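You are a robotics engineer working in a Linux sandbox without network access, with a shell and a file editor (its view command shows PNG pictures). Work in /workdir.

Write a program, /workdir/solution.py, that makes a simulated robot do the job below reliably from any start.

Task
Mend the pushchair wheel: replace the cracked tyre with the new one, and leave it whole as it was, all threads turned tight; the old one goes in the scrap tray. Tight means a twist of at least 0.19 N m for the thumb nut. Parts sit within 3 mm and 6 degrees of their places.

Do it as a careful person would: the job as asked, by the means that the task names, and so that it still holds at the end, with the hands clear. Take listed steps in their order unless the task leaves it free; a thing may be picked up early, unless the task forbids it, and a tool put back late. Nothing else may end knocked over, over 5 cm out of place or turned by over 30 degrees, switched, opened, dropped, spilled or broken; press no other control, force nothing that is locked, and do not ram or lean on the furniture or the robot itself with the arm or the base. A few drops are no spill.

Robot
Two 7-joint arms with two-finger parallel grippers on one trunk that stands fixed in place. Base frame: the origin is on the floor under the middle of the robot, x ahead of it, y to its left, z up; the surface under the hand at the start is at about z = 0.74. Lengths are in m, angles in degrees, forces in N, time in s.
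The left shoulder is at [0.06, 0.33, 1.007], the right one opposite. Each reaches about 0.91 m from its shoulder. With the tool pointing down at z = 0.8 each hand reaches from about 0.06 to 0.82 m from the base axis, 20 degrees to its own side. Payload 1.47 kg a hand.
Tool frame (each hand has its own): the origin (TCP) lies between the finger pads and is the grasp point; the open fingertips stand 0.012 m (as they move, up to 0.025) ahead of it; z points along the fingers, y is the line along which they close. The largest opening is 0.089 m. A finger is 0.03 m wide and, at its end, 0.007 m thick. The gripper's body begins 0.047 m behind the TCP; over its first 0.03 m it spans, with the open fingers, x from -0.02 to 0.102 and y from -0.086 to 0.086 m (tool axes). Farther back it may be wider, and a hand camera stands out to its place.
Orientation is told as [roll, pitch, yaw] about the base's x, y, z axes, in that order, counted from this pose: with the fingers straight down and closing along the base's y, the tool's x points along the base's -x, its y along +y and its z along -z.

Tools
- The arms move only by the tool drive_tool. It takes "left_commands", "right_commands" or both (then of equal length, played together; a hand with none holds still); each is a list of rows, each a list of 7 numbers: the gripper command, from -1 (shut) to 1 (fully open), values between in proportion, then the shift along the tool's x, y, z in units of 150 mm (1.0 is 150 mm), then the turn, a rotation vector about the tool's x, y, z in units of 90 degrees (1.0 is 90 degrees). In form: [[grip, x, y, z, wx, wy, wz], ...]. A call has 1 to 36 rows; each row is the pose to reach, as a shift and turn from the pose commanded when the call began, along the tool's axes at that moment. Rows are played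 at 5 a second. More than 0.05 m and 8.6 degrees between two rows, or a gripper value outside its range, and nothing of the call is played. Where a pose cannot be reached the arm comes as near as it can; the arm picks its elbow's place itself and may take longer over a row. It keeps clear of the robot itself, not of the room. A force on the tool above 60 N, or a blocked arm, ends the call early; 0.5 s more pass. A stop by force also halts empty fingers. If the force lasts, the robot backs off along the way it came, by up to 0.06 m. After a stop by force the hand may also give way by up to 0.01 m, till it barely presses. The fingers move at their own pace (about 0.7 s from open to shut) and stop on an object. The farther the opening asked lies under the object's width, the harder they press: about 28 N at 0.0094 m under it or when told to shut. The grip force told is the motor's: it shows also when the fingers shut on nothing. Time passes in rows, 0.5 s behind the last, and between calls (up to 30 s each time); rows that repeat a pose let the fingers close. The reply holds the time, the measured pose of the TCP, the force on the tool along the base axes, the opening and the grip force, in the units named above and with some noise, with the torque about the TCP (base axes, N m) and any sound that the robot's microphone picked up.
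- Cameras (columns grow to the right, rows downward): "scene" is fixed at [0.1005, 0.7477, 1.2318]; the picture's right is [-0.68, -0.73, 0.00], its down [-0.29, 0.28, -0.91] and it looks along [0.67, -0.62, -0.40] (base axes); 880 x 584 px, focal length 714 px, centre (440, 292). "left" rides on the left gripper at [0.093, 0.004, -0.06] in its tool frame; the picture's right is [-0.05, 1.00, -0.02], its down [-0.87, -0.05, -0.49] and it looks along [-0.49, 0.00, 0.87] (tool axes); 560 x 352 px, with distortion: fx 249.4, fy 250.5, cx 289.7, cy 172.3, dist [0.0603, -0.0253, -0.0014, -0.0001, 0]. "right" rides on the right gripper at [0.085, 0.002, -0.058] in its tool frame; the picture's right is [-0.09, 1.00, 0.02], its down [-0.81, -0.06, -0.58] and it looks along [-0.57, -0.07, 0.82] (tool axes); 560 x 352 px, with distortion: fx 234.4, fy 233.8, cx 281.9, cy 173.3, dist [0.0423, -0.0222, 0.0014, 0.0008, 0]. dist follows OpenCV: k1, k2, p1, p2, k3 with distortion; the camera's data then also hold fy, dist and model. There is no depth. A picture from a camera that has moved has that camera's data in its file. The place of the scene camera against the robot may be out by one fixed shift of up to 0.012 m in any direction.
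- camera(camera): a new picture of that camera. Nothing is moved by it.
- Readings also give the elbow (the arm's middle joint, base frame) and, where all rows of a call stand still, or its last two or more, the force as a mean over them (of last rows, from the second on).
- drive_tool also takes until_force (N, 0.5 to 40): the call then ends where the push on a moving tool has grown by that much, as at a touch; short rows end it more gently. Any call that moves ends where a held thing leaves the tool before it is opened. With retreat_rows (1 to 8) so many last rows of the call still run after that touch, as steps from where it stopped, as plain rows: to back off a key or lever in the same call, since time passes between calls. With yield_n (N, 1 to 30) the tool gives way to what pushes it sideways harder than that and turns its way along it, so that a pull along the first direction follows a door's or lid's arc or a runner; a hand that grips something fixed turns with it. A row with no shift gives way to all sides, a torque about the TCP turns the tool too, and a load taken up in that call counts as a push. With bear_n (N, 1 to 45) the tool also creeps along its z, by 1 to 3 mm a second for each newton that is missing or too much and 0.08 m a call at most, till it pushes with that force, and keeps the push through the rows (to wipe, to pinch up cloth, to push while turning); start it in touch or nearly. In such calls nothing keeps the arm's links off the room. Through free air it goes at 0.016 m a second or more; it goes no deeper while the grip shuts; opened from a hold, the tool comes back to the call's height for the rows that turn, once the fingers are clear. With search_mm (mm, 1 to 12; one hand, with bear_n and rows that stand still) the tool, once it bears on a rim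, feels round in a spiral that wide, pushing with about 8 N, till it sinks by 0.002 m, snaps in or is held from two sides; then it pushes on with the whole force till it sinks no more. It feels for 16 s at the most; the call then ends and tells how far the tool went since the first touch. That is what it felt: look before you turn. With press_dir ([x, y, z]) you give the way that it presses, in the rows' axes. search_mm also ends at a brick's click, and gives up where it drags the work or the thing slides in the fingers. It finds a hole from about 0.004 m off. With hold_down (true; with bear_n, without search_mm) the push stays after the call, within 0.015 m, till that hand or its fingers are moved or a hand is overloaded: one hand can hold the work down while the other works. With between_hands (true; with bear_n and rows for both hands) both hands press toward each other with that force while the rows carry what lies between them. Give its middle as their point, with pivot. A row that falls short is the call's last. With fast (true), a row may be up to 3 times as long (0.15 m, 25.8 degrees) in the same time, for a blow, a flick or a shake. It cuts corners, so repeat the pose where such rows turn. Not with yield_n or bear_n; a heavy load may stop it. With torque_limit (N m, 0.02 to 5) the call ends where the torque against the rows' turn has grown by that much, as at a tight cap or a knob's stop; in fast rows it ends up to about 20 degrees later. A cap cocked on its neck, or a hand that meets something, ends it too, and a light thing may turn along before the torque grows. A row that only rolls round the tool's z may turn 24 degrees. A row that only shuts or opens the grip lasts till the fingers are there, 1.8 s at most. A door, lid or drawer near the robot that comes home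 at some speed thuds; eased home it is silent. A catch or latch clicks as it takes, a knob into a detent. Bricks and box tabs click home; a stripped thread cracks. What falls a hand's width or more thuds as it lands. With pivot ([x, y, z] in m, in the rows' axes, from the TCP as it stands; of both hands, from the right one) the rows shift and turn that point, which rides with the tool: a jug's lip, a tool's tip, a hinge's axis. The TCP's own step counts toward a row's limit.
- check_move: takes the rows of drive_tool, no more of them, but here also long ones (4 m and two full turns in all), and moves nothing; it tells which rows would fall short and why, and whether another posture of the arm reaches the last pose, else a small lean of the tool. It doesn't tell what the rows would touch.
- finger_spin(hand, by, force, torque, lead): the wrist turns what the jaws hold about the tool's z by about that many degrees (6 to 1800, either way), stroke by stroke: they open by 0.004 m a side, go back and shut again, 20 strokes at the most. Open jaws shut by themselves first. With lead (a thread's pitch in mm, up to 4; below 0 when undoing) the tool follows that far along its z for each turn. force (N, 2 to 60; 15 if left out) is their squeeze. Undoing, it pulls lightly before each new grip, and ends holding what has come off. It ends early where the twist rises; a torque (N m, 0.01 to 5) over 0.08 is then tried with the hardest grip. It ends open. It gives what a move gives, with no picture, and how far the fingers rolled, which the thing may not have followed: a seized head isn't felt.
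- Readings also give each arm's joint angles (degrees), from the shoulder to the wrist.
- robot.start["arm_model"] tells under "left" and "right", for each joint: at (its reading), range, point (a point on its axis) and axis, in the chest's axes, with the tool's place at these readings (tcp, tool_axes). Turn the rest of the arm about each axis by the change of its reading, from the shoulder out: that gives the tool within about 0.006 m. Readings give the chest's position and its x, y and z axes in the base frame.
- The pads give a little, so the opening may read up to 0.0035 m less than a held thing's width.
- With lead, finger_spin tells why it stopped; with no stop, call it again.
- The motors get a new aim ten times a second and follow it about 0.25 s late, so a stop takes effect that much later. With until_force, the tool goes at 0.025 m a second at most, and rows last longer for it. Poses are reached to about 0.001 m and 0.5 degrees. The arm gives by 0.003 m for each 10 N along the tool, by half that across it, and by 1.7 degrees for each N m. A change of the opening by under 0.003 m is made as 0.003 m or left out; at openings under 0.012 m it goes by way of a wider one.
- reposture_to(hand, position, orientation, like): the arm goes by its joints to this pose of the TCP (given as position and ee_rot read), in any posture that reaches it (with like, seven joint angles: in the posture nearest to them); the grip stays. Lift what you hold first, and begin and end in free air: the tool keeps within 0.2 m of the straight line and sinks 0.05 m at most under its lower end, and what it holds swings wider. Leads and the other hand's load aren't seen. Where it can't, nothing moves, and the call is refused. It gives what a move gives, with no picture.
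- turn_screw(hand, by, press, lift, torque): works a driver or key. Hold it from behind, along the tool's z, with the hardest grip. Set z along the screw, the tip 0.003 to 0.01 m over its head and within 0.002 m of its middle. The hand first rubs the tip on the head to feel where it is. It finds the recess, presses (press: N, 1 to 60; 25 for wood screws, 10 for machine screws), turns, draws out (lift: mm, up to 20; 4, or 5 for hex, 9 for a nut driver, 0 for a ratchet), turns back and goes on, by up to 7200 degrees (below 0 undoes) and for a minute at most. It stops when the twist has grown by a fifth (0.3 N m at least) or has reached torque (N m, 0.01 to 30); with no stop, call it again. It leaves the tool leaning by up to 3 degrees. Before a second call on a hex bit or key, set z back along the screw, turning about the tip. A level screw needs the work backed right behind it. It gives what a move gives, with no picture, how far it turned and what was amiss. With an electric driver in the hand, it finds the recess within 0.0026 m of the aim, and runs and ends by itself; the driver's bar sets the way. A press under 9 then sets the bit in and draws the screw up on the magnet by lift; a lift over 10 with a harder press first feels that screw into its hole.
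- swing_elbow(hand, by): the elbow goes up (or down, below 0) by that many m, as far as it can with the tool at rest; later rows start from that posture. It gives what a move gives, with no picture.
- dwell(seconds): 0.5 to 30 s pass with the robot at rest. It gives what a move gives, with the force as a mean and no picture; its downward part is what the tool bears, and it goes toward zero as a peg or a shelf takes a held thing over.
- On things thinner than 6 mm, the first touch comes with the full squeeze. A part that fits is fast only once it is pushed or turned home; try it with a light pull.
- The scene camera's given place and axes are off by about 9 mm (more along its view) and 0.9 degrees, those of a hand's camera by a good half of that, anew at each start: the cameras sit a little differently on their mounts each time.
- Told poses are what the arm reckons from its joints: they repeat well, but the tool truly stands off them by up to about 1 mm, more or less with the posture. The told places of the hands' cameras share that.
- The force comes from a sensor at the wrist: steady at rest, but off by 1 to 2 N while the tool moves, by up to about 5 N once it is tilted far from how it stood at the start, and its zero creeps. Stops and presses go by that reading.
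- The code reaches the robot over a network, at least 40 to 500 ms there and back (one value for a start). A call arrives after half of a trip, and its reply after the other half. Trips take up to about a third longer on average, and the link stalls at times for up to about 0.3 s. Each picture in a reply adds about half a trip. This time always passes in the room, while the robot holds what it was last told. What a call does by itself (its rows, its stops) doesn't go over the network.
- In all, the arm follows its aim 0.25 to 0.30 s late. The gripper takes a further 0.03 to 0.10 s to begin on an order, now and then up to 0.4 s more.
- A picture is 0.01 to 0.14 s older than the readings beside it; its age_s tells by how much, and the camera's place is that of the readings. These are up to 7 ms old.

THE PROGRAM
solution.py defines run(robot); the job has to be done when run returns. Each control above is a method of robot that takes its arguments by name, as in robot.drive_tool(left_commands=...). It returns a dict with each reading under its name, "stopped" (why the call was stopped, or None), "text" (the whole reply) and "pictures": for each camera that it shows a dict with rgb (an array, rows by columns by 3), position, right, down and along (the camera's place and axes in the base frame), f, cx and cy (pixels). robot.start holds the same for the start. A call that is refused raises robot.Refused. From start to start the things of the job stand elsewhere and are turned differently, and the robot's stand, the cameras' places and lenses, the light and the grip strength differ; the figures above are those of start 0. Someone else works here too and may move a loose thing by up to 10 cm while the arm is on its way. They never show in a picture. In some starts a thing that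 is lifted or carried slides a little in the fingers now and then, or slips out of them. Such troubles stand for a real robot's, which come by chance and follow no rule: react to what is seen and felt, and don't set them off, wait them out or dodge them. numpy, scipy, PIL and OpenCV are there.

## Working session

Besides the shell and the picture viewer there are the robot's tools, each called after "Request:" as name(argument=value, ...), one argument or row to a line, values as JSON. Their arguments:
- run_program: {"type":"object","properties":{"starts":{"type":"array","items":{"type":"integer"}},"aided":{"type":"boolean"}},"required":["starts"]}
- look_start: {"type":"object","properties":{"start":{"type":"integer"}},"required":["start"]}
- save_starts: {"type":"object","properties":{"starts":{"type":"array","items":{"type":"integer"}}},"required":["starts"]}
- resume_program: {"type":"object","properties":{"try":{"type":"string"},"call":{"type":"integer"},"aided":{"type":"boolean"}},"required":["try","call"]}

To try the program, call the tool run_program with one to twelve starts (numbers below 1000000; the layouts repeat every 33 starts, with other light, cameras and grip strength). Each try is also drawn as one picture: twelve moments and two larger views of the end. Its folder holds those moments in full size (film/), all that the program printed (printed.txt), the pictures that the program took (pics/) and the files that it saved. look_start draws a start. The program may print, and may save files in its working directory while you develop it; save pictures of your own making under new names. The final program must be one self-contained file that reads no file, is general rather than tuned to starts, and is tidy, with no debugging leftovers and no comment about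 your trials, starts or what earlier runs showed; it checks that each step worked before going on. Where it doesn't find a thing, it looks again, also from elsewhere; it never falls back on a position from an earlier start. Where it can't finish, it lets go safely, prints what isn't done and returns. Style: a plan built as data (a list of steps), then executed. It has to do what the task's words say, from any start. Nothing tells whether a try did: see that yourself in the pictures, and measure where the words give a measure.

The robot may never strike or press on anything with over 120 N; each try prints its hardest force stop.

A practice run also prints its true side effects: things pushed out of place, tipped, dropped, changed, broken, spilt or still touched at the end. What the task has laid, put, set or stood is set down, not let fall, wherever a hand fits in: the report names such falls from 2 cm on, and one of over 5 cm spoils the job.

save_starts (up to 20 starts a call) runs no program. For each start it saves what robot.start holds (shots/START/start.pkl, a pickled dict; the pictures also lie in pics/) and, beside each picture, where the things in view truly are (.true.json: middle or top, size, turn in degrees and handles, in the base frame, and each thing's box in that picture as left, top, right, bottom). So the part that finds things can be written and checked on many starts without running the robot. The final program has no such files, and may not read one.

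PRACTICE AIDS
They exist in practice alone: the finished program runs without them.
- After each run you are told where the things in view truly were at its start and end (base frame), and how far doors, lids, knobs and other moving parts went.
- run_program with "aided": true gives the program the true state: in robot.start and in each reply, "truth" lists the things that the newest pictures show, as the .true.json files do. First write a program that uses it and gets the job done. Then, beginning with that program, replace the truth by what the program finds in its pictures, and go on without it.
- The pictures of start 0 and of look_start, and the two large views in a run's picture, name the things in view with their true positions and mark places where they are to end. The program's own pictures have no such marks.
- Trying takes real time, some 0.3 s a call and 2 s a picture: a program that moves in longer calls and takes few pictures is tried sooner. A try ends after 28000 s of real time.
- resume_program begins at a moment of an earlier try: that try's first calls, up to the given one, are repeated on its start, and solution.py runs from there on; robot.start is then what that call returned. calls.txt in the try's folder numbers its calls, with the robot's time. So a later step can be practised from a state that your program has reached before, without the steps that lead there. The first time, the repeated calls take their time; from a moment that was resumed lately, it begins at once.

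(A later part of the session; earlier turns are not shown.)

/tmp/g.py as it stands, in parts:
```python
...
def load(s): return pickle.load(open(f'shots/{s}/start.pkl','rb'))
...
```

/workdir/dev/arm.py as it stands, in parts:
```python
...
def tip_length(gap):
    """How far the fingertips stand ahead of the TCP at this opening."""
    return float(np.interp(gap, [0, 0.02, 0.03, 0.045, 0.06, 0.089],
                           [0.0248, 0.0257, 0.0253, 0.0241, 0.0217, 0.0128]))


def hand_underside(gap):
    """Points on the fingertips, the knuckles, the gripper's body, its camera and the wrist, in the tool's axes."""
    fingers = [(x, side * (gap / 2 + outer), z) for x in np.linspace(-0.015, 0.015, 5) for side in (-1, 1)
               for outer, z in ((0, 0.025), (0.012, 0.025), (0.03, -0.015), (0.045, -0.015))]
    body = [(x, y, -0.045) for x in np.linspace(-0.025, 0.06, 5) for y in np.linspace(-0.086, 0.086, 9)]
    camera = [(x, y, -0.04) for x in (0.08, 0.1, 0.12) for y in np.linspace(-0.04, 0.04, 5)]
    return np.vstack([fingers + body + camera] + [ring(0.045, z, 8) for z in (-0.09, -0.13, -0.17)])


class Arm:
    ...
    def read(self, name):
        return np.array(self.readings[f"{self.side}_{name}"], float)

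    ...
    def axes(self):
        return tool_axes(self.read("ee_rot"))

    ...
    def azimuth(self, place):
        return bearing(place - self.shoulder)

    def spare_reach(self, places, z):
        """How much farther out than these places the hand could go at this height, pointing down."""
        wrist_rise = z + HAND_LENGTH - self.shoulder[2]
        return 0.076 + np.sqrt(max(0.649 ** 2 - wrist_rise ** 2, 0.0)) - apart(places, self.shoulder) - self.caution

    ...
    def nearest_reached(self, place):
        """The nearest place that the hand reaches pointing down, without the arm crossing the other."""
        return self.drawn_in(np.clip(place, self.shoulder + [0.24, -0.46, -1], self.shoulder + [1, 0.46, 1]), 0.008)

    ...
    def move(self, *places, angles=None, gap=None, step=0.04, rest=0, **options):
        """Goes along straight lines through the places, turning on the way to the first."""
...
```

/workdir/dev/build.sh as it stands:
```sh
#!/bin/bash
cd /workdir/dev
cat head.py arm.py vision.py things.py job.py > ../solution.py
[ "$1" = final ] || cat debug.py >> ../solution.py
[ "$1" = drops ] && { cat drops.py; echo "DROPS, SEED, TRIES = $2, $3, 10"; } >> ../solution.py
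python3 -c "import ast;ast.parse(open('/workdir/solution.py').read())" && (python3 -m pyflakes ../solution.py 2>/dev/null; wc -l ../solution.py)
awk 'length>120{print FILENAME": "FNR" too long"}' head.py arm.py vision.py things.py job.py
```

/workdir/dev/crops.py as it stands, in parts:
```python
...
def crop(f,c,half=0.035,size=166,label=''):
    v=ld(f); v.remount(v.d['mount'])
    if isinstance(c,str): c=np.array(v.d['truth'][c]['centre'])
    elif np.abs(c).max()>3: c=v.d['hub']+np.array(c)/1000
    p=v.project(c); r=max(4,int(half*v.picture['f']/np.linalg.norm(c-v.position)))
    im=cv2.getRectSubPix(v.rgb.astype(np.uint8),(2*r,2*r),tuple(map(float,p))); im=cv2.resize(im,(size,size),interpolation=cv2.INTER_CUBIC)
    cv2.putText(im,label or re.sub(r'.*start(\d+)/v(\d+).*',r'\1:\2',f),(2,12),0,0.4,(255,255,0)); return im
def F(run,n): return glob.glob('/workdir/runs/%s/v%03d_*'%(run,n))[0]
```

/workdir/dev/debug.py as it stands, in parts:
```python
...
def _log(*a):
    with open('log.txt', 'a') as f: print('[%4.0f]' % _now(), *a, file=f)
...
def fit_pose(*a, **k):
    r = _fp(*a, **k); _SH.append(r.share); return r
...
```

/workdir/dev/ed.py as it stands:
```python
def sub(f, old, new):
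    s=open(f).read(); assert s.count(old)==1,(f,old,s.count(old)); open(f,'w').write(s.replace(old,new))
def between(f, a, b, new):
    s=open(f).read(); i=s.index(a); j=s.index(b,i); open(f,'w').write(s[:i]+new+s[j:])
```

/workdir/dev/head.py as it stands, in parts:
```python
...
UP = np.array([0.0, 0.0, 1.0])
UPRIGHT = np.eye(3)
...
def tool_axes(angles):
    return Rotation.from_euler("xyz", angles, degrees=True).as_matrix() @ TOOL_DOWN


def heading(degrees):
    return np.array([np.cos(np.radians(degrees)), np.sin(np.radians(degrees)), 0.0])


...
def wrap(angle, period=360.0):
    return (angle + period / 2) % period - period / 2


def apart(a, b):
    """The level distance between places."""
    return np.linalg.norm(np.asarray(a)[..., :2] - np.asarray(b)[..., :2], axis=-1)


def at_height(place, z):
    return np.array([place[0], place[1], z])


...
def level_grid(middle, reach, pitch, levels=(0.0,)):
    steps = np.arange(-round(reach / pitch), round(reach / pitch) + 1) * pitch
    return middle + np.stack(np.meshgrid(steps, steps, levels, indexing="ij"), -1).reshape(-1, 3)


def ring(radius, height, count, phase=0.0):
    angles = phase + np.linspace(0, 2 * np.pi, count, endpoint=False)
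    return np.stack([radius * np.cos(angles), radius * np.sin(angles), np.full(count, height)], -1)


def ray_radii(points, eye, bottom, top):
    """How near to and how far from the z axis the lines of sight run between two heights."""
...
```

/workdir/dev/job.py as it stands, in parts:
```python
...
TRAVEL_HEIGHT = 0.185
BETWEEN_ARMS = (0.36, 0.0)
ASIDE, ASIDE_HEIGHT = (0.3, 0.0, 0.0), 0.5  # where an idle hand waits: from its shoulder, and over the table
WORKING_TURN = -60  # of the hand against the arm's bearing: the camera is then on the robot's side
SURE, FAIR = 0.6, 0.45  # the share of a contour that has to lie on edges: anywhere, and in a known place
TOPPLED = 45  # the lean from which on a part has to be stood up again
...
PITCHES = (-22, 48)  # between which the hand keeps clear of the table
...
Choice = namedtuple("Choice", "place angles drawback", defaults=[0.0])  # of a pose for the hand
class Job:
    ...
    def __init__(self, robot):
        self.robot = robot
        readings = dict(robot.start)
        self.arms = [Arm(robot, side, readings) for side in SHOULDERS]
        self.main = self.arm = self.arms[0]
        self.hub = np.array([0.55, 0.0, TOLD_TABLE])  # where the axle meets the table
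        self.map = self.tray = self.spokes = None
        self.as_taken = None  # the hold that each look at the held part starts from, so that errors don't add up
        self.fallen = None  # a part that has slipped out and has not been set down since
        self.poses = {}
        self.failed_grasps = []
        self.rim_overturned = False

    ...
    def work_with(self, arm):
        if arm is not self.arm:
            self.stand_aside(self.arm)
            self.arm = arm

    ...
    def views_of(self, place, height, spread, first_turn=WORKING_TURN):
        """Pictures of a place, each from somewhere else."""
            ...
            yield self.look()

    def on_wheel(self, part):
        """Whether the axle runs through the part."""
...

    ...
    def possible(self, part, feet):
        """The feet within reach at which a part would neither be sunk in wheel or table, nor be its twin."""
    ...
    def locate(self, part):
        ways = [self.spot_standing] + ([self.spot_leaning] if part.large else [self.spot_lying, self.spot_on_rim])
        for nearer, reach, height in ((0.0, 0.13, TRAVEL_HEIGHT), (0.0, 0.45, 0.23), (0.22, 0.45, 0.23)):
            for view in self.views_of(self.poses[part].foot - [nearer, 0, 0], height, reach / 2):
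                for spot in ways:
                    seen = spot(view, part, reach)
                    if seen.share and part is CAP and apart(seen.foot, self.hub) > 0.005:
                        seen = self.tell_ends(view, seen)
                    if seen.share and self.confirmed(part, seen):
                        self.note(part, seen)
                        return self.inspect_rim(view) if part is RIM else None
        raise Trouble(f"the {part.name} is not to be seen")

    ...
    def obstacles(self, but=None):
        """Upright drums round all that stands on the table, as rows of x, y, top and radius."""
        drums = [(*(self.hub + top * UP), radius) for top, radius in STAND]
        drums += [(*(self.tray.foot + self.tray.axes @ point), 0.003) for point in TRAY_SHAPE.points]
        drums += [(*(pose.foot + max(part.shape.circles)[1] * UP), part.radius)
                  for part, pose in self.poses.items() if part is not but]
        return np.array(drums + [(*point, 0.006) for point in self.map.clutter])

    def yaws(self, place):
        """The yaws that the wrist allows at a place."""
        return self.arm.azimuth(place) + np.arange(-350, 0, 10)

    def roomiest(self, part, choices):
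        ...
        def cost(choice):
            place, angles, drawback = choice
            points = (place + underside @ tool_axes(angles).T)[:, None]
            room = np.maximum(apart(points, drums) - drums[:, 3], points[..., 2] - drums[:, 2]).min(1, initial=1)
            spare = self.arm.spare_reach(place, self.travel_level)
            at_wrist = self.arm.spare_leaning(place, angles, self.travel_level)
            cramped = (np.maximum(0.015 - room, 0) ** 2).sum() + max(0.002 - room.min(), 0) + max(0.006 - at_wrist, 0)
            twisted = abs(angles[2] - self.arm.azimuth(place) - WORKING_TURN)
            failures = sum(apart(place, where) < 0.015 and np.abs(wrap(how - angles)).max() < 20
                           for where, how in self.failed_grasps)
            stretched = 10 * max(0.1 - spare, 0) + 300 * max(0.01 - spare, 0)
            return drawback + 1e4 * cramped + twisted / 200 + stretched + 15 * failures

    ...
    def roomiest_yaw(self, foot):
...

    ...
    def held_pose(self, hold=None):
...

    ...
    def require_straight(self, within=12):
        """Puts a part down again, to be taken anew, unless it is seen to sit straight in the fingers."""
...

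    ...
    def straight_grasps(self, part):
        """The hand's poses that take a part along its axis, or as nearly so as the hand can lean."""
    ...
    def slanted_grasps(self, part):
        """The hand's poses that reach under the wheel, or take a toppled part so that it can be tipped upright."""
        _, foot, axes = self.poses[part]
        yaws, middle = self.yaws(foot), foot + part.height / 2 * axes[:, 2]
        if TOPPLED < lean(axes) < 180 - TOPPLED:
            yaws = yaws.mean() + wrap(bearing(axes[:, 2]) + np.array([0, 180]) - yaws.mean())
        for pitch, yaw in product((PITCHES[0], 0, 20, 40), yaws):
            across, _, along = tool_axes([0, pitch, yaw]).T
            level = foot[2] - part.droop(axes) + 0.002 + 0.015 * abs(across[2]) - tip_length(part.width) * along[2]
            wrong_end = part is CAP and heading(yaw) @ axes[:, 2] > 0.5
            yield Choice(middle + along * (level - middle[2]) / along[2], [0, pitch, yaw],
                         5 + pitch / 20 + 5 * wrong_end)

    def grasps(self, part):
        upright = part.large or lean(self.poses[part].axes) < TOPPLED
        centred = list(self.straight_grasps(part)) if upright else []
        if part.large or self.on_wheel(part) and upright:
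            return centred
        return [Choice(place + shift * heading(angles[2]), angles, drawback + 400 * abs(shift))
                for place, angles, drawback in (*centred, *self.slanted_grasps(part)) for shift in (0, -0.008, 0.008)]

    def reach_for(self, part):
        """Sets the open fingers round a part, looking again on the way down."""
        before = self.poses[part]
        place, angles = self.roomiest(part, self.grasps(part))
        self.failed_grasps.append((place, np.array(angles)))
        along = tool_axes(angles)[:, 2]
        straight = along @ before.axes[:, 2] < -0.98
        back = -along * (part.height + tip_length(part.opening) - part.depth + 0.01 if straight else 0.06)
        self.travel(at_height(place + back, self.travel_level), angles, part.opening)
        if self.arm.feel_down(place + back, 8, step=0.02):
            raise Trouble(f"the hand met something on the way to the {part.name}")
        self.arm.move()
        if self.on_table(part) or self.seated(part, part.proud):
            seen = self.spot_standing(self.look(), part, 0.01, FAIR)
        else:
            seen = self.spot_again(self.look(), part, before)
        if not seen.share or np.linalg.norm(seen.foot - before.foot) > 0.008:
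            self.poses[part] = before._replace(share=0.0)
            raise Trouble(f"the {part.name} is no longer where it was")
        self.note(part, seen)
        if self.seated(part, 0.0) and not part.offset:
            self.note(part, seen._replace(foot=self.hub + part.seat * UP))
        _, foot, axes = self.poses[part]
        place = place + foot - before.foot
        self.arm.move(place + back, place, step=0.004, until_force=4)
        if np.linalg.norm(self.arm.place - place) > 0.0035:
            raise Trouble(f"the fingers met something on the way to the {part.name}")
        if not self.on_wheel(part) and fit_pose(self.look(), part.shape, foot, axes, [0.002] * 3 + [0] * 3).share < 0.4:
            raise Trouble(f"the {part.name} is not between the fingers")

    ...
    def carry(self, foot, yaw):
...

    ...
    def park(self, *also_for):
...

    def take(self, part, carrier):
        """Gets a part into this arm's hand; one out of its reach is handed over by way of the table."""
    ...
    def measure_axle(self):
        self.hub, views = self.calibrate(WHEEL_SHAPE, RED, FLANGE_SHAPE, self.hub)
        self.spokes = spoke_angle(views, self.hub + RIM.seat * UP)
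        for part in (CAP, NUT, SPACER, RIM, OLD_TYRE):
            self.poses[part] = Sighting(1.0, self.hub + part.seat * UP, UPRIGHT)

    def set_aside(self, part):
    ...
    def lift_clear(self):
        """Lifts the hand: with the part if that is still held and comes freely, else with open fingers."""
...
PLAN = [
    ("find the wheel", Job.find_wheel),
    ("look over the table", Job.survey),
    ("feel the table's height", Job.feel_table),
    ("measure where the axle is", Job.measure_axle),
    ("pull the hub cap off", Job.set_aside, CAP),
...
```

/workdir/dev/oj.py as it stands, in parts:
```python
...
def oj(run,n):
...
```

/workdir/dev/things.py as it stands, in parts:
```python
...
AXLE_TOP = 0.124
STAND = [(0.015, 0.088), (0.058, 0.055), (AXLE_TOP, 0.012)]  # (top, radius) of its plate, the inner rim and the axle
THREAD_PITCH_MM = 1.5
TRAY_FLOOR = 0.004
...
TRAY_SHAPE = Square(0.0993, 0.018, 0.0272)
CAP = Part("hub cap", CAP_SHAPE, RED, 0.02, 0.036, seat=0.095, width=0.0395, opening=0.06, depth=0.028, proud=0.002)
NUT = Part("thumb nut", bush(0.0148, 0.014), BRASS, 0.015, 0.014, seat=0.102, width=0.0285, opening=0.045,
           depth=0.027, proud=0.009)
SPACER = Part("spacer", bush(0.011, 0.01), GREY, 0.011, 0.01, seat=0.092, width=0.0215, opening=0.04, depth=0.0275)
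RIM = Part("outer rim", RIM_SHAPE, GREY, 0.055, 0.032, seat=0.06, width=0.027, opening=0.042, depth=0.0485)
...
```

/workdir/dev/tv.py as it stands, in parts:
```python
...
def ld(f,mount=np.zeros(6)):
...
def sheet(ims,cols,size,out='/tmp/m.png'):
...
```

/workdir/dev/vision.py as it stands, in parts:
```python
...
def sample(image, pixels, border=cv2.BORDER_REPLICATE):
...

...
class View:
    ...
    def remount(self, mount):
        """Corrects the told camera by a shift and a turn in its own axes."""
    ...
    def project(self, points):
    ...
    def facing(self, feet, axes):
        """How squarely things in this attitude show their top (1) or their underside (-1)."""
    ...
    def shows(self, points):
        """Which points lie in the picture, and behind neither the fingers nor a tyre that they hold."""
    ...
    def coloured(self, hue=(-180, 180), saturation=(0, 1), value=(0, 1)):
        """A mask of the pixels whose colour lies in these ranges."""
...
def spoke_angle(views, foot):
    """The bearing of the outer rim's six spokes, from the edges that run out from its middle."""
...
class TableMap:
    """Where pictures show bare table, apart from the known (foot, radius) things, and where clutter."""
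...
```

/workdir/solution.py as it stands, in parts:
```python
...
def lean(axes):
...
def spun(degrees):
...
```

```bash
cd /workdir/dev && cat tv.py; python3 - <<'E'
from oj import *
ims=[]
for n in range(74,116):
    j,v=oj('033_start39',n); d=v.d
    if 'axle spacer' in d['now']:
        c=np.array(d['truth']['axle spacer']['centre'])
        s=fit_pose(v,SPACER.shape,c-0.005*UP,UPRIGHT,[0.005,0.005,0.0003,0,0,0])
        print(n,c.round(3),'dist %.2f'%np.linalg.norm(c-v.position),v.project(c).round(),v.shows(c[None]),'facing %.2f'%v.facing(c,UPRIGHT),'%.2f'%s.share, len(j.possible(SPACER,c[None])))
        ims.append(crop(F('033_start39',n),'axle spacer'))
print(j.hub)
cv2.imwrite('/tmp/a.png',np.hstack(ims[:8])[...,::-1])
E
```

```text
import pickle,glob,json,sys
from PIL import Image
for f in ('head.py','arm.py','vision.py','things.py'): exec(open('/workdir/dev/'+f).read())
np.set_printoptions(suppress=True,precision=2,linewidth=170)
def ld(f,mount=np.zeros(6)):
    d=pickle.load(open(f,'rb')); v=View(d['pic'],(d['place'],d['axes'],d['gap']) if d['cam']!='scene' else None,mount); v.d=d; return v
def draw(v,shape,foot,axes,sc=4,pad=14,size=None):
    p,_=shape.contour((v.position-foot)@axes); P=foot+p@axes.T; s=v.shows(P); px=v.project(P)
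    H,W=v.rgb.shape[:2]
    lo=np.clip(px.min(0)-pad,0,[W-9,H-9]).astype(int); hi=np.clip(px.max(0)+pad,lo+8,[W,H]).astype(int)
    if size: sc=size/max(hi-lo)
    im=cv2.resize(v.rgb[lo[1]:hi[1],lo[0]:hi[0]],None,fx=sc,fy=sc,interpolation=cv2.INTER_CUBIC)
    im=np.clip(im*min(2.5,230/np.percentile(im,99)),0,255).astype(np.uint8)
    for q,k in zip(px,s):
        q=(q-lo+0.5)*sc-0.5; cv2.circle(im,(int(round(q[0])),int(round(q[1]))),1,(0,255,0) if k else (0,0,255),-1)
    return im
def sheet(ims,cols,size,out='/tmp/m.png'):
    W=np.zeros((size*((len(ims)+cols-1)//cols),size*cols,3),np.uint8)
    for i,im in enumerate(ims):
        im=im[:size,:size]; W[size*(i//cols):size*(i//cols)+im.shape[0],size*(i%cols):size*(i%cols)+im.shape[1]]=im
    Image.fromarray(W).save(out)
81 [0.37 0.55 0.74] dist 0.53 [175. 285.] [False] facing 0.54 0.00 1
82 [0.37 0.55 0.74] dist 0.53 [461. 245.] [ True] facing 0.55 0.98 1
101 [0.37 0.55 0.74] dist 0.56 [182. 264.] [False] facing 0.60 0.00 1
105 [0.37 0.55 0.74] dist 0.55 [445. 226.] [ True] facing 0.61 0.97 1
[0.71 0.14 0.74]
```

View /tmp/a.png

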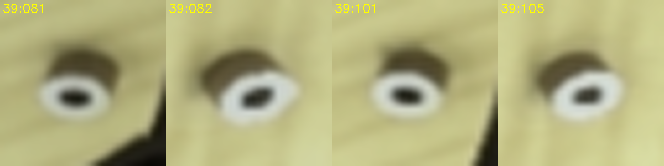

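```bash
cd /workdir/dev && cat > cov.py <<'E'
from oj import *
j,v=oj('033_start39',82); d=v.d
rel=(v.position-d['place'])@d['axes']; relA=v.axes@d['axes']
arm=j.arms[0]
cells=level_grid(np.array([0.6,0.1,j.table]),0.7,0.01); cells=cells[(cells[:,0]>0.25)&(cells[:,0]<0.9)]
def view(place,h,turn):
    p=arm.nearest_reached(at_height(place,j.table+h)); A=tool_axes([0,0,arm.azimuth(p)+turn])
    v.position=p+A@rel; v.axes=relA@A.T; v.hand=(p,A,0.04)
    ok=np.all([v.shows(cells+q) for q in ring(0.011,0.005,4)],0)
    return ok&(np.linalg.norm(cells-v.position,axis=-1)<0.418)
def cover(last,stages,pattern):
    n=np.zeros(len(cells))
    for shift,reach,h,spread in stages:
        place=np.array(last)+shift; limit=max(abs(place[1]),0.36) if abs(shift[1])<1e-9 else max(abs(last[1]),0.36)
        for turn,aside,higher in pattern:
            n+=view([place[0],np.clip(place[1]+aside*spread,-limit,limit)],h+higher,turn)&(np.abs(cells[:,:2]-last).max(1)<reach)
    return n
P0=((-60,0,0),(-20,1,0),(-110,-1,0),(-190,0,.05),(-270,0,.05),(-350,0,.08))
S0=(((0,0),.13,.185,.065),((0,0),.45,.23,.225),((-.22,0),.45,.23,.225))
S1=(((0,0),.13,.185,.065),((0,0),.45,.23,.225),((-.15,.25),.6,.2,.3),((-.15,-.25),.6,.2,.3))
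rows=[]
for S,P in ((S0,P0),(S1,P0)):
    ims=[]
    for last in ((0.62,0.27),(0.5,0.1),(0.55,-0.05),(0.5,0.4)):
        n=cover(last,S,P); r=apart(cells,last); ok=np.isin(np.arange(len(cells)),np.where(np.max([a.spare_reach(cells,j.table+.185) for a in j.arms],0)>-0.085)[0])
        print(last,[ '%.2f'%np.mean(n[(r>a)&(r<a+.1)&ok]>0) for a in (0,.1,.2,.3,.4)])
        ny=141; im=np.clip(n*50+(n>0)*60,0,255).reshape(-1,ny).astype(np.uint8); im=np.dstack([im]*3); im.reshape(-1,3)[r<.015]=(0,0,255); im.reshape(-1,3)[~ok]//=3
        ims.append(cv2.resize(im[::-1,::-1],None,fx=2,fy=2,interpolation=0))
    rows.append(np.hstack(ims))
cv2.imwrite('/tmp/a.png',np.vstack(rows))
E
python3 cov.py
python3 - <<'E'
import sys; sys.path.insert(0,'/workdir/dev')
from oj import *
ims=[]
for run,ns in (('033_start41',(88,90,92)),):
  for n in ns:
    j,v=oj(run,n)
    g=level_grid(j.hub+[0.04,0,0.012],0.15,0.001); im=sample(v.rgb,v.project(g)).reshape(301,301,3); im[::50]=255; im[:,::50]=255
    ims.append(np.clip(im[::-1,::-1]*1.5,0,255).astype(np.uint8))
import glob
fs=[f for f in sorted(glob.glob('/workdir/runs/033_start41/v0[3-7]*check_hold*'))]
for n in (0,1,2,3,4):
    j=pickle.load(open(F('033_start41',90),'rb')); v=ld(F('033_start41',n)); v.remount(j['mount'])
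    g=level_grid(j['hub']+[0.04,0,0.012],0.15,0.001); im=sample(v.rgb,v.project(g)).reshape(301,301,3); im[::50]=255; im[:,::50]=255
    ims.append(np.clip(im[::-1,::-1]*1.5,0,255).astype(np.uint8))
sheet(ims,4,301,'/tmp/b.png')
E
```

```text
(0.62, 0.27) ['1.00', '0.98', '0.89', '0.76', '0.34']
(0.5, 0.1) ['1.00', '0.97', '0.79', '0.56', '0.36']
(0.55, -0.05) ['1.00', '1.00', '0.85', '0.64', '0.13']
(0.5, 0.4) ['1.00', '1.00', '0.73', '0.35', '0.39']
(0.62, 0.27) ['1.00', '0.98', '0.90', '0.87', '0.43']
(0.5, 0.1) ['1.00', '0.99', '0.80', '0.62', '0.57']
(0.55, -0.05) ['1.00', '1.00', '0.88', '0.69', '0.36']
(0.5, 0.4) ['1.00', '1.00', '0.73', '0.36', '0.44']
```

View /tmp/a.png

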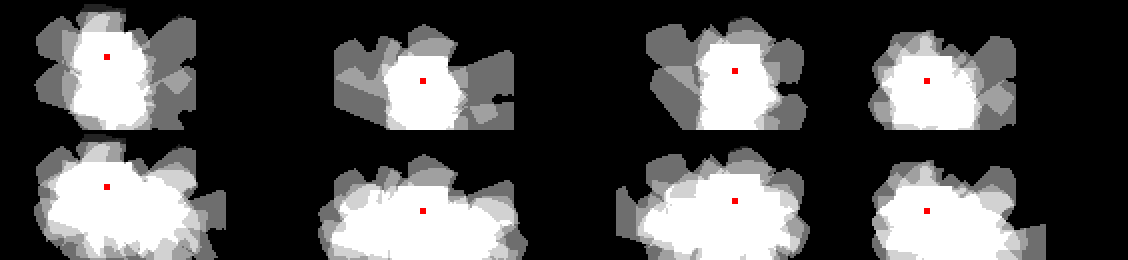

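View /tmp/b.png

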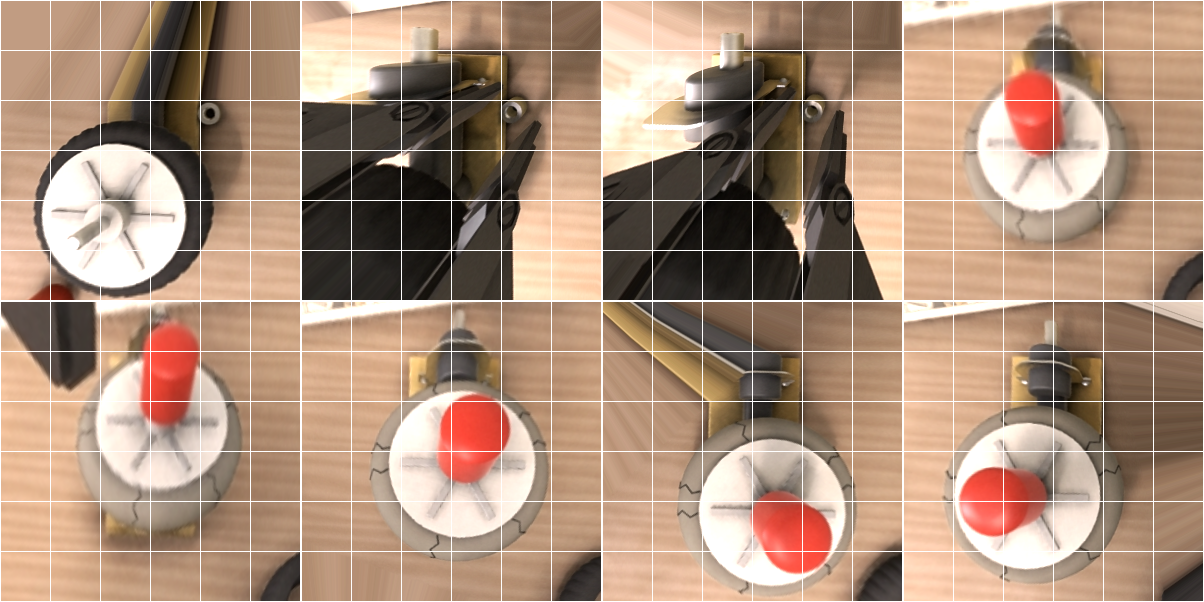

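```bash
cd /workdir/dev && cat ed.py; cat > sb.py <<'E'
from oj import *
import os
for d in sorted(glob.glob('/workdir/runs/029_*')+glob.glob('/workdir/runs/032_*')+glob.glob('/workdir/runs/033_*')):
    fs=sorted(glob.glob(d+'/v0*.pkl')); sv=[f for f in fs if 'survey' in f]; cv=[f for f in fs if 'calibrate' in f][:6]
    last=pickle.load(open(fs[len(sv)+7],'rb')); hub=last['hub']; s=pickle.load(open(sv[-1],'rb'))
    views=[ld(f,last['mount']) for f in cv]
    sp=spoke_angle(views,hub+RIM.seat*UP)
    known=[(s['hub'],.11),(s['poses']['new tyre'][1],.1),(s['tray'][1],.165)]
    m=TableMap([ld(sv[0]),ld(sv[-1])],s['hub'],known)
    bs=wrap(sp+30,60)+60*np.arange(6)
    cnt=[int((apart(m.clutter,hub+.125*heading(b))<.02).sum()) for b in bs]
    # darkness of the swivel
    def grey(b):
        pts=hub+0.035*UP+np.outer(np.arange(.1,.131,.005),heading(b)); vals=[]
        for v in views:
            ok=v.shows(pts)&(ray_radii(pts-hub,v.position-hub,.044,.078)[0]>.073); vals+=list(sample(v.coloured(saturation=(0,.3),value=(0,.5)),v.project(pts))[ok])
        return np.mean(vals) if vals else -1
    print(d[-8:],'true',s['truth']['outer rim']['yaw']+90,'est %.0f'%bs[0],cnt,np.round([grey(b) for b in bs],1))
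E
python3 sb.py
```

```text
def sub(f, old, new):
    s=open(f).read(); assert s.count(old)==1,(f,old,s.count(old)); open(f,'w').write(s.replace(old,new))
def between(f, a, b, new):
    s=open(f).read(); i=s.index(a); j=s.index(b,i); open(f,'w').write(s[:i]+new+s[j:])
_start62 true 3.0 est 2 [12, 0, 0, 0, 0, 0] [1. 0. 0. 0. 0. 0.]
_start63 true -6.0 est -7 [9, 0, 0, 0, 0, 0] [1. 0. 0. 0. 0. 0.]
_start64 true 0.0 est -0 [2, 0, 0, 0, 0, 0] [1.  0.8 1.  0.4 0.  0.2]
_start65 true 5.0 est 4 [7, 0, 0, 0, 0, 0] [1. 0. 0. 0. 0. 0.]
_start66 true 11.0 est 10 [10, 0, 0, 0, 0, 0] [1.  0.  0.5 0.  0.  0. ]
_start67 true 9.0 est 9 [13, 0, 0, 0, 0, 0] [1. 0. 0. 0. 0. 0.]
_start68 true 6.0 est 5 [12, 0, 0, 0, 0, 0] [1. 0. 0. 0. 0. 0.]
_start69 true 12.0 est 10 [10, 0, 0, 0, 0, 0] [1. 0. 0. 0. 0. 0.]
_start70 true -3.0 est -3 [12, 0, 0, 0, 0, 0] [1. 0. 0. 0. 0. 0.]
_start71 true 5.0 est 5 [11, 0, 0, 0, 0, 0] [1.  0.1 0.  0.4 0.5 0. ]
_start72 true 8.0 est 7 [13, 0, 0, 0, 0, 0] [1. 0. 0. 0. 0. 0.]
_start73 true -2.0 est -2 [12, 0, 0, 0, 0, 1] [1. 0. 0. 0. 0. 0.]
_start33 true 11.0 est 10 [11, 0, 0, 0, 0, 1] [1.  0.  0.5 0.  0.  0. ]
_start34 true 9.0 est 9 [13, 0, 0, 0, 0, 0] [0.6 0.  0.  0.  0.  0. ]
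_start35 true 6.0 est 4 [10, 0, 0, 0, 0, 0] [1. 0. 0. 0. 0. 0.]
_start86 true -4.0 est -5 [11, 0, 0, 0, 0, 0] [1. 0. 0. 0. 0. 0.]
_start87 true 0.0 est -0 [13, 0, 0, 0, 0, 0] [1.  0.  0.  0.  0.1 0. ]
_start88 true 5.0 est 4 [12, 0, 0, 0, 0, 0] [1. 0. 0. 0. 0. 0.]
_start89 true 8.0 est 7 [13, 0, 0, 0, 0, 0] [1.  0.  0.  0.1 0.  0. ]
_start90 true 11.0 est 11 [11, 0, 0, 0, 0, 0] [0.9 0.  0.  0.  0.  0. ]
_start91 true -8.0 est -9 [11, 0, 0, 0, 0, 0] [1.  0.8 0.4 0.2 0.  0. ]
_start92 true 2.0 est 2 [12, 0, 0, 0, 0, 0] [0.8 0.  0.  0.  0.  0. ]
_start93 true 5.0 est 4 [10, 0, 0, 0, 0, 0] [1. 0. 0. 0. 0. 0.]
_start94 true 13.0 est 12 [14, 0, 0, 0, 0, 6] [1. 0. 0. 0. 0. 0.]
_start36 true 12.0 est 10 [14, 0, 0, 0, 0, 0] [1. 0. 0. 0. 0. 0.]
_start37 true -3.0 est -3 [6, 0, 0, 0, 0, 0] [1.  0.  0.2 0.1 0.  0. ]
_start38 true 5.0 est 4 [13, 0, 0, 0, 0, 0] [1. 0. 0. 0. 0. 0.]
_start39 true 8.0 est 7 [11, 0, 0, 0, 0, 0] [1. 0. 0. 0. 0. 0.]
_start40 true -2.0 est -3 [12, 0, 0, 0, 0, 0] [1.  0.  0.6 0.  0.  0. ]
_start41 true -1.0 est -2 [7, 0, 0, 0, 0, 0] [1.  0.  0.  0.  0.1 0. ]
_start42 true 5.0 est 5 [13, 0, 0, 0, 0, 0] [1. 0. 1. 0. 0. 0.]
_start43 true 15.0 est 15 [14, 0, 0, 0, 0, 0] [1. 0. 0. 0. 0. 0.]
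```

```bash
cd /workdir/dev && python3 - <<'E'
s=open('cov.py').read()
s=s.replace("for S,P in ((S0,P0),(S1,P0)):","for K,P in ((3,P0),(4,P0)):").replace("n=cover(last,S,P);","S=list(S0[:2])+[(np.array(p)-last,.45,.23,.225) for p in sorted(product((.42,.7),(-.35,0,.35)),key=lambda p:apart(p,last))[:K]]; n=cover(last,S,P);")
exec(s)
E
python3 - <<'E'
import sys; sys.path.insert(0,'/workdir/dev')
from ed import *
import os; os.chdir('/workdir/dev')
sub('things.py',"STAND = [(0.015, 0.088), (0.058, 0.055), (AXLE_TOP, 0.012)]  # (top, radius) of its plate, the inner rim and the axle\n",
'''STAND = np.array([  # upright drums round it: along the fork, beside it, top, radius and bottom
    *((along, 0, 0.013, 0.046, -1) for along in np.linspace(0.004, 0.087, 6)),  # the plate
    *((*corner, 0.013, 0.015, -1) for corner in product((-0.029, 0.12), (-0.033, 0.033))),
    (0.112, 0, 0.055, 0.035, -1),  # the swivel
    (0, 0, 0.058, 0.055, 0.04),  # the inner rim
    (0, 0, AXLE_TOP, 0.012, -1)])
''')
sub('arm.py',"for outer, z in ((0, 0.025), (0.012, 0.025), (0.03, -0.015), (0.045, -0.015))]",
 "for z, outers in ((0.025, (0, 0.012)), (0.005, (0, 0.018)), (-0.015, (0.03, 0.045))) for outer in outers]")
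sub('job.py',"self.map = self.tray = self.spokes = None","self.map = self.tray = self.spokes = None\n        self.fork = UPRIGHT  # the axes of the stand")
between('job.py','        """Upright drums round all that stands','    def yaws(','''        """Upright drums round all that stands on the table, as rows of x, y, top, radius and bottom."""
        drums = [(*(self.hub + self.fork @ top), radius, self.table + bottom) for *top, radius, bottom in STAND]
        drums += [(*(self.tray.foot + self.tray.axes @ point), 0.003, 0) for point in TRAY_SHAPE.points]
        drums += [(*(foot + max(part.shape.circles)[1] * UP), part.radius, foot[2] * self.on_wheel(part))
                  for part, (_, foot, _) in self.poses.items() if part is not but]
        return np.array(drums + [(*point, 0.006, 0) for point in self.map.clutter])

''')
sub('job.py',"            room = np.maximum(apart(points, drums) - drums[:, 3], points[..., 2] - drums[:, 2]).min(1, initial=1)\n",
"""            over_or_under = np.maximum(points[..., 2] - drums[:, 2], drums[:, 4] - points[..., 2])
            room = np.maximum(apart(points, drums) - drums[:, 3], over_or_under).min(1, initial=1)
""")
sub('job.py',"stretched + 15 * failures","stretched + 40 * failures")
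sub('job.py',"product((PITCHES[0], 0, 20, 40), yaws)","product((PITCHES[0], 0, 20, 40), yaws)")
between('job.py','    def grasps(self, part):','    def reach_for(','''    def grasps(self, part):
        """The hand's poses that get the part between the pads; a small one may sit near their edge."""
        def pinches(choice):
            x, _, z = (foot + part.height / 2 * axes[:, 2] - choice.place) @ tool_axes(choice.angles)
            return abs(x) < 0.012 and z < tip_length(part.width) + 0.0015

        _, foot, axes = self.poses[part]
        upright = part.large or lean(axes) < TOPPLED
        centred = list(self.straight_grasps(part)) if upright else []
        if part.large or self.on_wheel(part) and upright:
            return centred
        shifted = (Choice(place + shift * heading(angles[2]), angles, drawback + 400 * abs(shift))
                   for place, angles, drawback in (*centred, *self.slanted_grasps(part))
                   for shift in (0, -0.008, 0.008, -0.014, 0.014))
        return list(filter(pinches, shifted))

''')
sub('job.py','''        for nearer, reach, height in ((0.0, 0.13, TRAVEL_HEIGHT), (0.0, 0.45, 0.23), (0.22, 0.45, 0.23)):
            for view in self.views_of(self.poses[part].foot - [nearer, 0, 0], height, reach / 2):
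''','''        last = self.poses[part].foot
        lookouts = [last, *sorted(LOOKOUTS, key=lambda place: apart(place, last))[:4]]
        for place, reach, height in [(last, 0.13, TRAVEL_HEIGHT)] + [(place, 0.45, 0.23) for place in lookouts]:
            for view in self.views_of(place, height, reach / 2):
''')
sub('job.py',"BETWEEN_ARMS = (0.36, 0.0)\n","BETWEEN_ARMS = (0.36, 0.0)\nLOOKOUTS = list(product((0.42, 0.7), (-0.35, 0.0, 0.35)))  # from where the table is searched for a lost part\n")
sub('job.py',"        self.spokes = spoke_angle(views, self.hub + RIM.seat * UP)\n",
"""        self.spokes = spoke_angle(views, self.hub + RIM.seat * UP)
        self.fork = max((spun(self.spokes + between) for between in range(30, 360, 60)),
                        key=lambda axes: np.sum(apart(self.map.clutter, self.hub + 0.125 * axes[:, 0]) < 0.02))
""")
E
cat > cramp.py <<'E'

# ---------------------------------------------------------------- practice only: drop small parts beside the wheel and the tray
def _toss(job, k):
    rng = np.random.default_rng(int(job.hub[0] * 1e6) + 100 * SEED + k)
    part = (SPACER, NUT, SPACER, CAP, SPACER, NUT, SPACER, SPACER)[k % 8]
    job.tossed = part
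    if not job.hold: job.work_with(job.main); job.locate(part)
    job.take(part, job.main)
    for _ in range(200):
        if k % 4 == 2: spot = job.tray.foot + job.tray.axes @ spun(90 * rng.integers(4)) @ [0.1 + rng.choice([-1, 1]) * (part.radius + 0.004), rng.uniform(-.08, .08), 0]
        else: spot = job.hub + heading(rng.uniform(25, 335)) * (0.074 + part.radius + rng.uniform(0, 0.008))
        if job.arm.spare_reach(spot, job.travel_level) > 0.01 and min(apart(spot, p.foot) - q.radius for q, p in job.poses.items() if q is not part and not job.on_wheel(q)) > part.radius: break
    job.carry(spot, job.roomiest_yaw(spot))
    job.arm.move(at_height(job.arm.aim, job.table + rng.uniform(0.105, 0.185)), until_force=5)
    _log('DROP', part.name, (job.held_pose()[0] - job.hub) * 1000)
    job.arm.move(gap=job.arm.gap + 0.012, rest=2); job.lift_clear()
def _fetch(job):
    part = job.tossed
    if not job.hold: job.work_with(job.main); job.locate(part)
    job.take(part, job.main); job.require_straight(); job.park()
PLAN[7:] = [s for k in range(8) for s in (("toss", _toss, k), ("fetch", _fetch))]
_att2 = attempt
def attempt(*a):
    import io, contextlib
    with contextlib.redirect_stdout(io.StringIO()): return _att2(*a)
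E
sed -i 's|^python3 -c|[ "$1" = cramp ] \&\& { cat cramp.py; echo "SEED, TRIES = $2, 6"; } >> ../solution.py\npython3 -c|' build.sh; ./build.sh cramp 1; cat dr.py
```

```text
(0.62, 0.27) ['1.00', '1.00', '1.00', '0.85', '0.26']
(0.5, 0.1) ['1.00', '1.00', '1.00', '0.96', '0.53']
(0.55, -0.05) ['1.00', '1.00', '0.98', '0.70', '0.23']
(0.5, 0.4) ['1.00', '1.00', '0.82', '0.63', '0.58']
(0.62, 0.27) ['1.00', '1.00', '1.00', '0.86', '0.39']
(0.5, 0.1) ['1.00', '1.00', '1.00', '0.98', '0.61']
(0.55, -0.05) ['1.00', '1.00', '1.00', '0.71', '0.23']
(0.5, 0.4) ['1.00', '1.00', '0.82', '0.63', '0.59']
1634 ../solution.py
"""dr.py RUN: each drop, where the part came to rest, and the troubles after it"""
import sys,glob,re,pickle,numpy as np,itertools
for d in sorted(glob.glob('/workdir/runs/%s_*'%sys.argv[1])):
    L=open(d+'/log.txt').read().split('\n'); print('--',d.split('start')[1])
    idx=[i for i,l in enumerate(L) if '] DROP' in l or (len(sys.argv)>2 and 'TROUBLE' in l and ('left the tool' in l or 'slipped' in l))]
    for i,k in zip(idx,idx[1:]+[len(L)]):
        n=next((int(m.group(1)) for l in L[i:] for m in [re.search(r'\] v(\d+) spot',l)] if m),None)
        name=next((x for x in ('cracked tyre','new tyre','outer rim','hub cap','thumb nut','spacer') if any(x in l for l in [next((q for q in L[i:] if 'spot_' in q),'')])),None)
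        if n is None: continue
        p=pickle.load(open(glob.glob(d+'/v%03d_*'%n)[0],'rb')); t=p['truth'][{'spacer':'axle spacer'}.get(name,name)]
        tr=[re.sub(r'the |'+name+r'| \[.*|stopped in row \d+ \(\w+ hand\)|arm did not arrive','',l.split('TROUBLE ')[1])[:34].strip() for l in L[i+1:k] if 'TROUBLE' in l and 'purpose' not in l]
        r=re.findall(r'-?\d+\.',L[i].split(name)[-1])
        print(' ',name,'r%.0f'%np.hypot(float(r[0]),float(r[1])) if 'DROP' in L[i] else '','v%d'%n,((t['centre']-p['hub'])*1000).round().astype(int),'tilt',t['tilt'],'; '.join('%dx %s'%(len(list(g)),x) for x,g in itertools.groupby(tr))[:200])
```

```bash
cd /workdir/dev && sed -i 's/apart(place, last))\[:4\]/apart(place, last))[:3]/' job.py && python3 - <<'E'
import glob,pickle,numpy as np
seen={}
for d in sorted(glob.glob('/workdir/runs/02[5-9]_*')+glob.glob('/workdir/runs/03[1-3]_*')):
    k=int(d.split('start')[1])%33
    fs=sorted(glob.glob(d+'/v0*.pkl'))
    if k in seen or len(fs)<30: continue
    p=pickle.load(open(fs[29],'rb')); T=p['truth']; seen[k]=1
    if 'wheel leaflet' not in T: continue
    t=T['wheel leaflet']
    print(k,np.round(t['centre'][:2],2),t['yaw'],[n for n in T if n not in ('new tyre', 'outer rim', 'hub cap', 'cracked tyre', 'scrap', 'scrap tray', 'wheel leaflet', 'axle spacer', 'thumb nut', 'inner rim')],end='; ')
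E
./build.sh cramp 1
```

```text
14 [0.94 0.18] -72.0 []; 16 [0.96 0.24] -77.0 []; 17 [0.91 0.21] -92.0 []; 22 [0.92 0.22] -76.0 []; 26 [ 0.96 -0.07] -87.0 []; 27 [ 0.98 -0.16] -98.0 []; 12 [ 0.97 -0.17] -91.0 []; 20 [0.95 0.06] -96.0 []; 24 [0.97 0.3 ] -72.0 []; 28 [0.94 0.24] -65.0 []; 15 [0.98 0.16] -80.0 []; 9 [0.93 0.13] -82.0 []; 29 [ 0.89 -0.23] -85.0 []; 30 [ 0.98 -0.28] -102.0 []; 31 [0.89 0.18] -89.0 []; 32 [0.96 0.1 ] -90.0 []; 0 [0.91 0.44] -67.0 []; 1 [0.89 0.2 ] -80.0 []; 2 [ 0.95 -0.07] -87.0 []; 3 [0.9  0.31] -83.0 []; 4 [0.94 0.21] -93.0 []; 5 [ 0.92 -0.08] -78.0 []; 6 [0.98 0.3 ] -72.0 []; 7 [ 0.85 -0.04] -96.0 []; 13 [0.9  0.32] -72.0 []; 21 [ 0.9  -0.18] -81.0 []; 23 [0.84 0.38] -77.0 []; 25 [1.01 0.09] -97.0 []; 8 [ 0.94 -0.08] -82.0 []; 10 [0.93 0.48] -70.0 []; 1634 ../solution.py
```

```bash
cd /workdir/dev && sed -i 's/product((0.42, 0.7), /product((0.42, 0.65), /' job.py && ./build.sh cramp 1
```

```text
1634 ../solution.py
```

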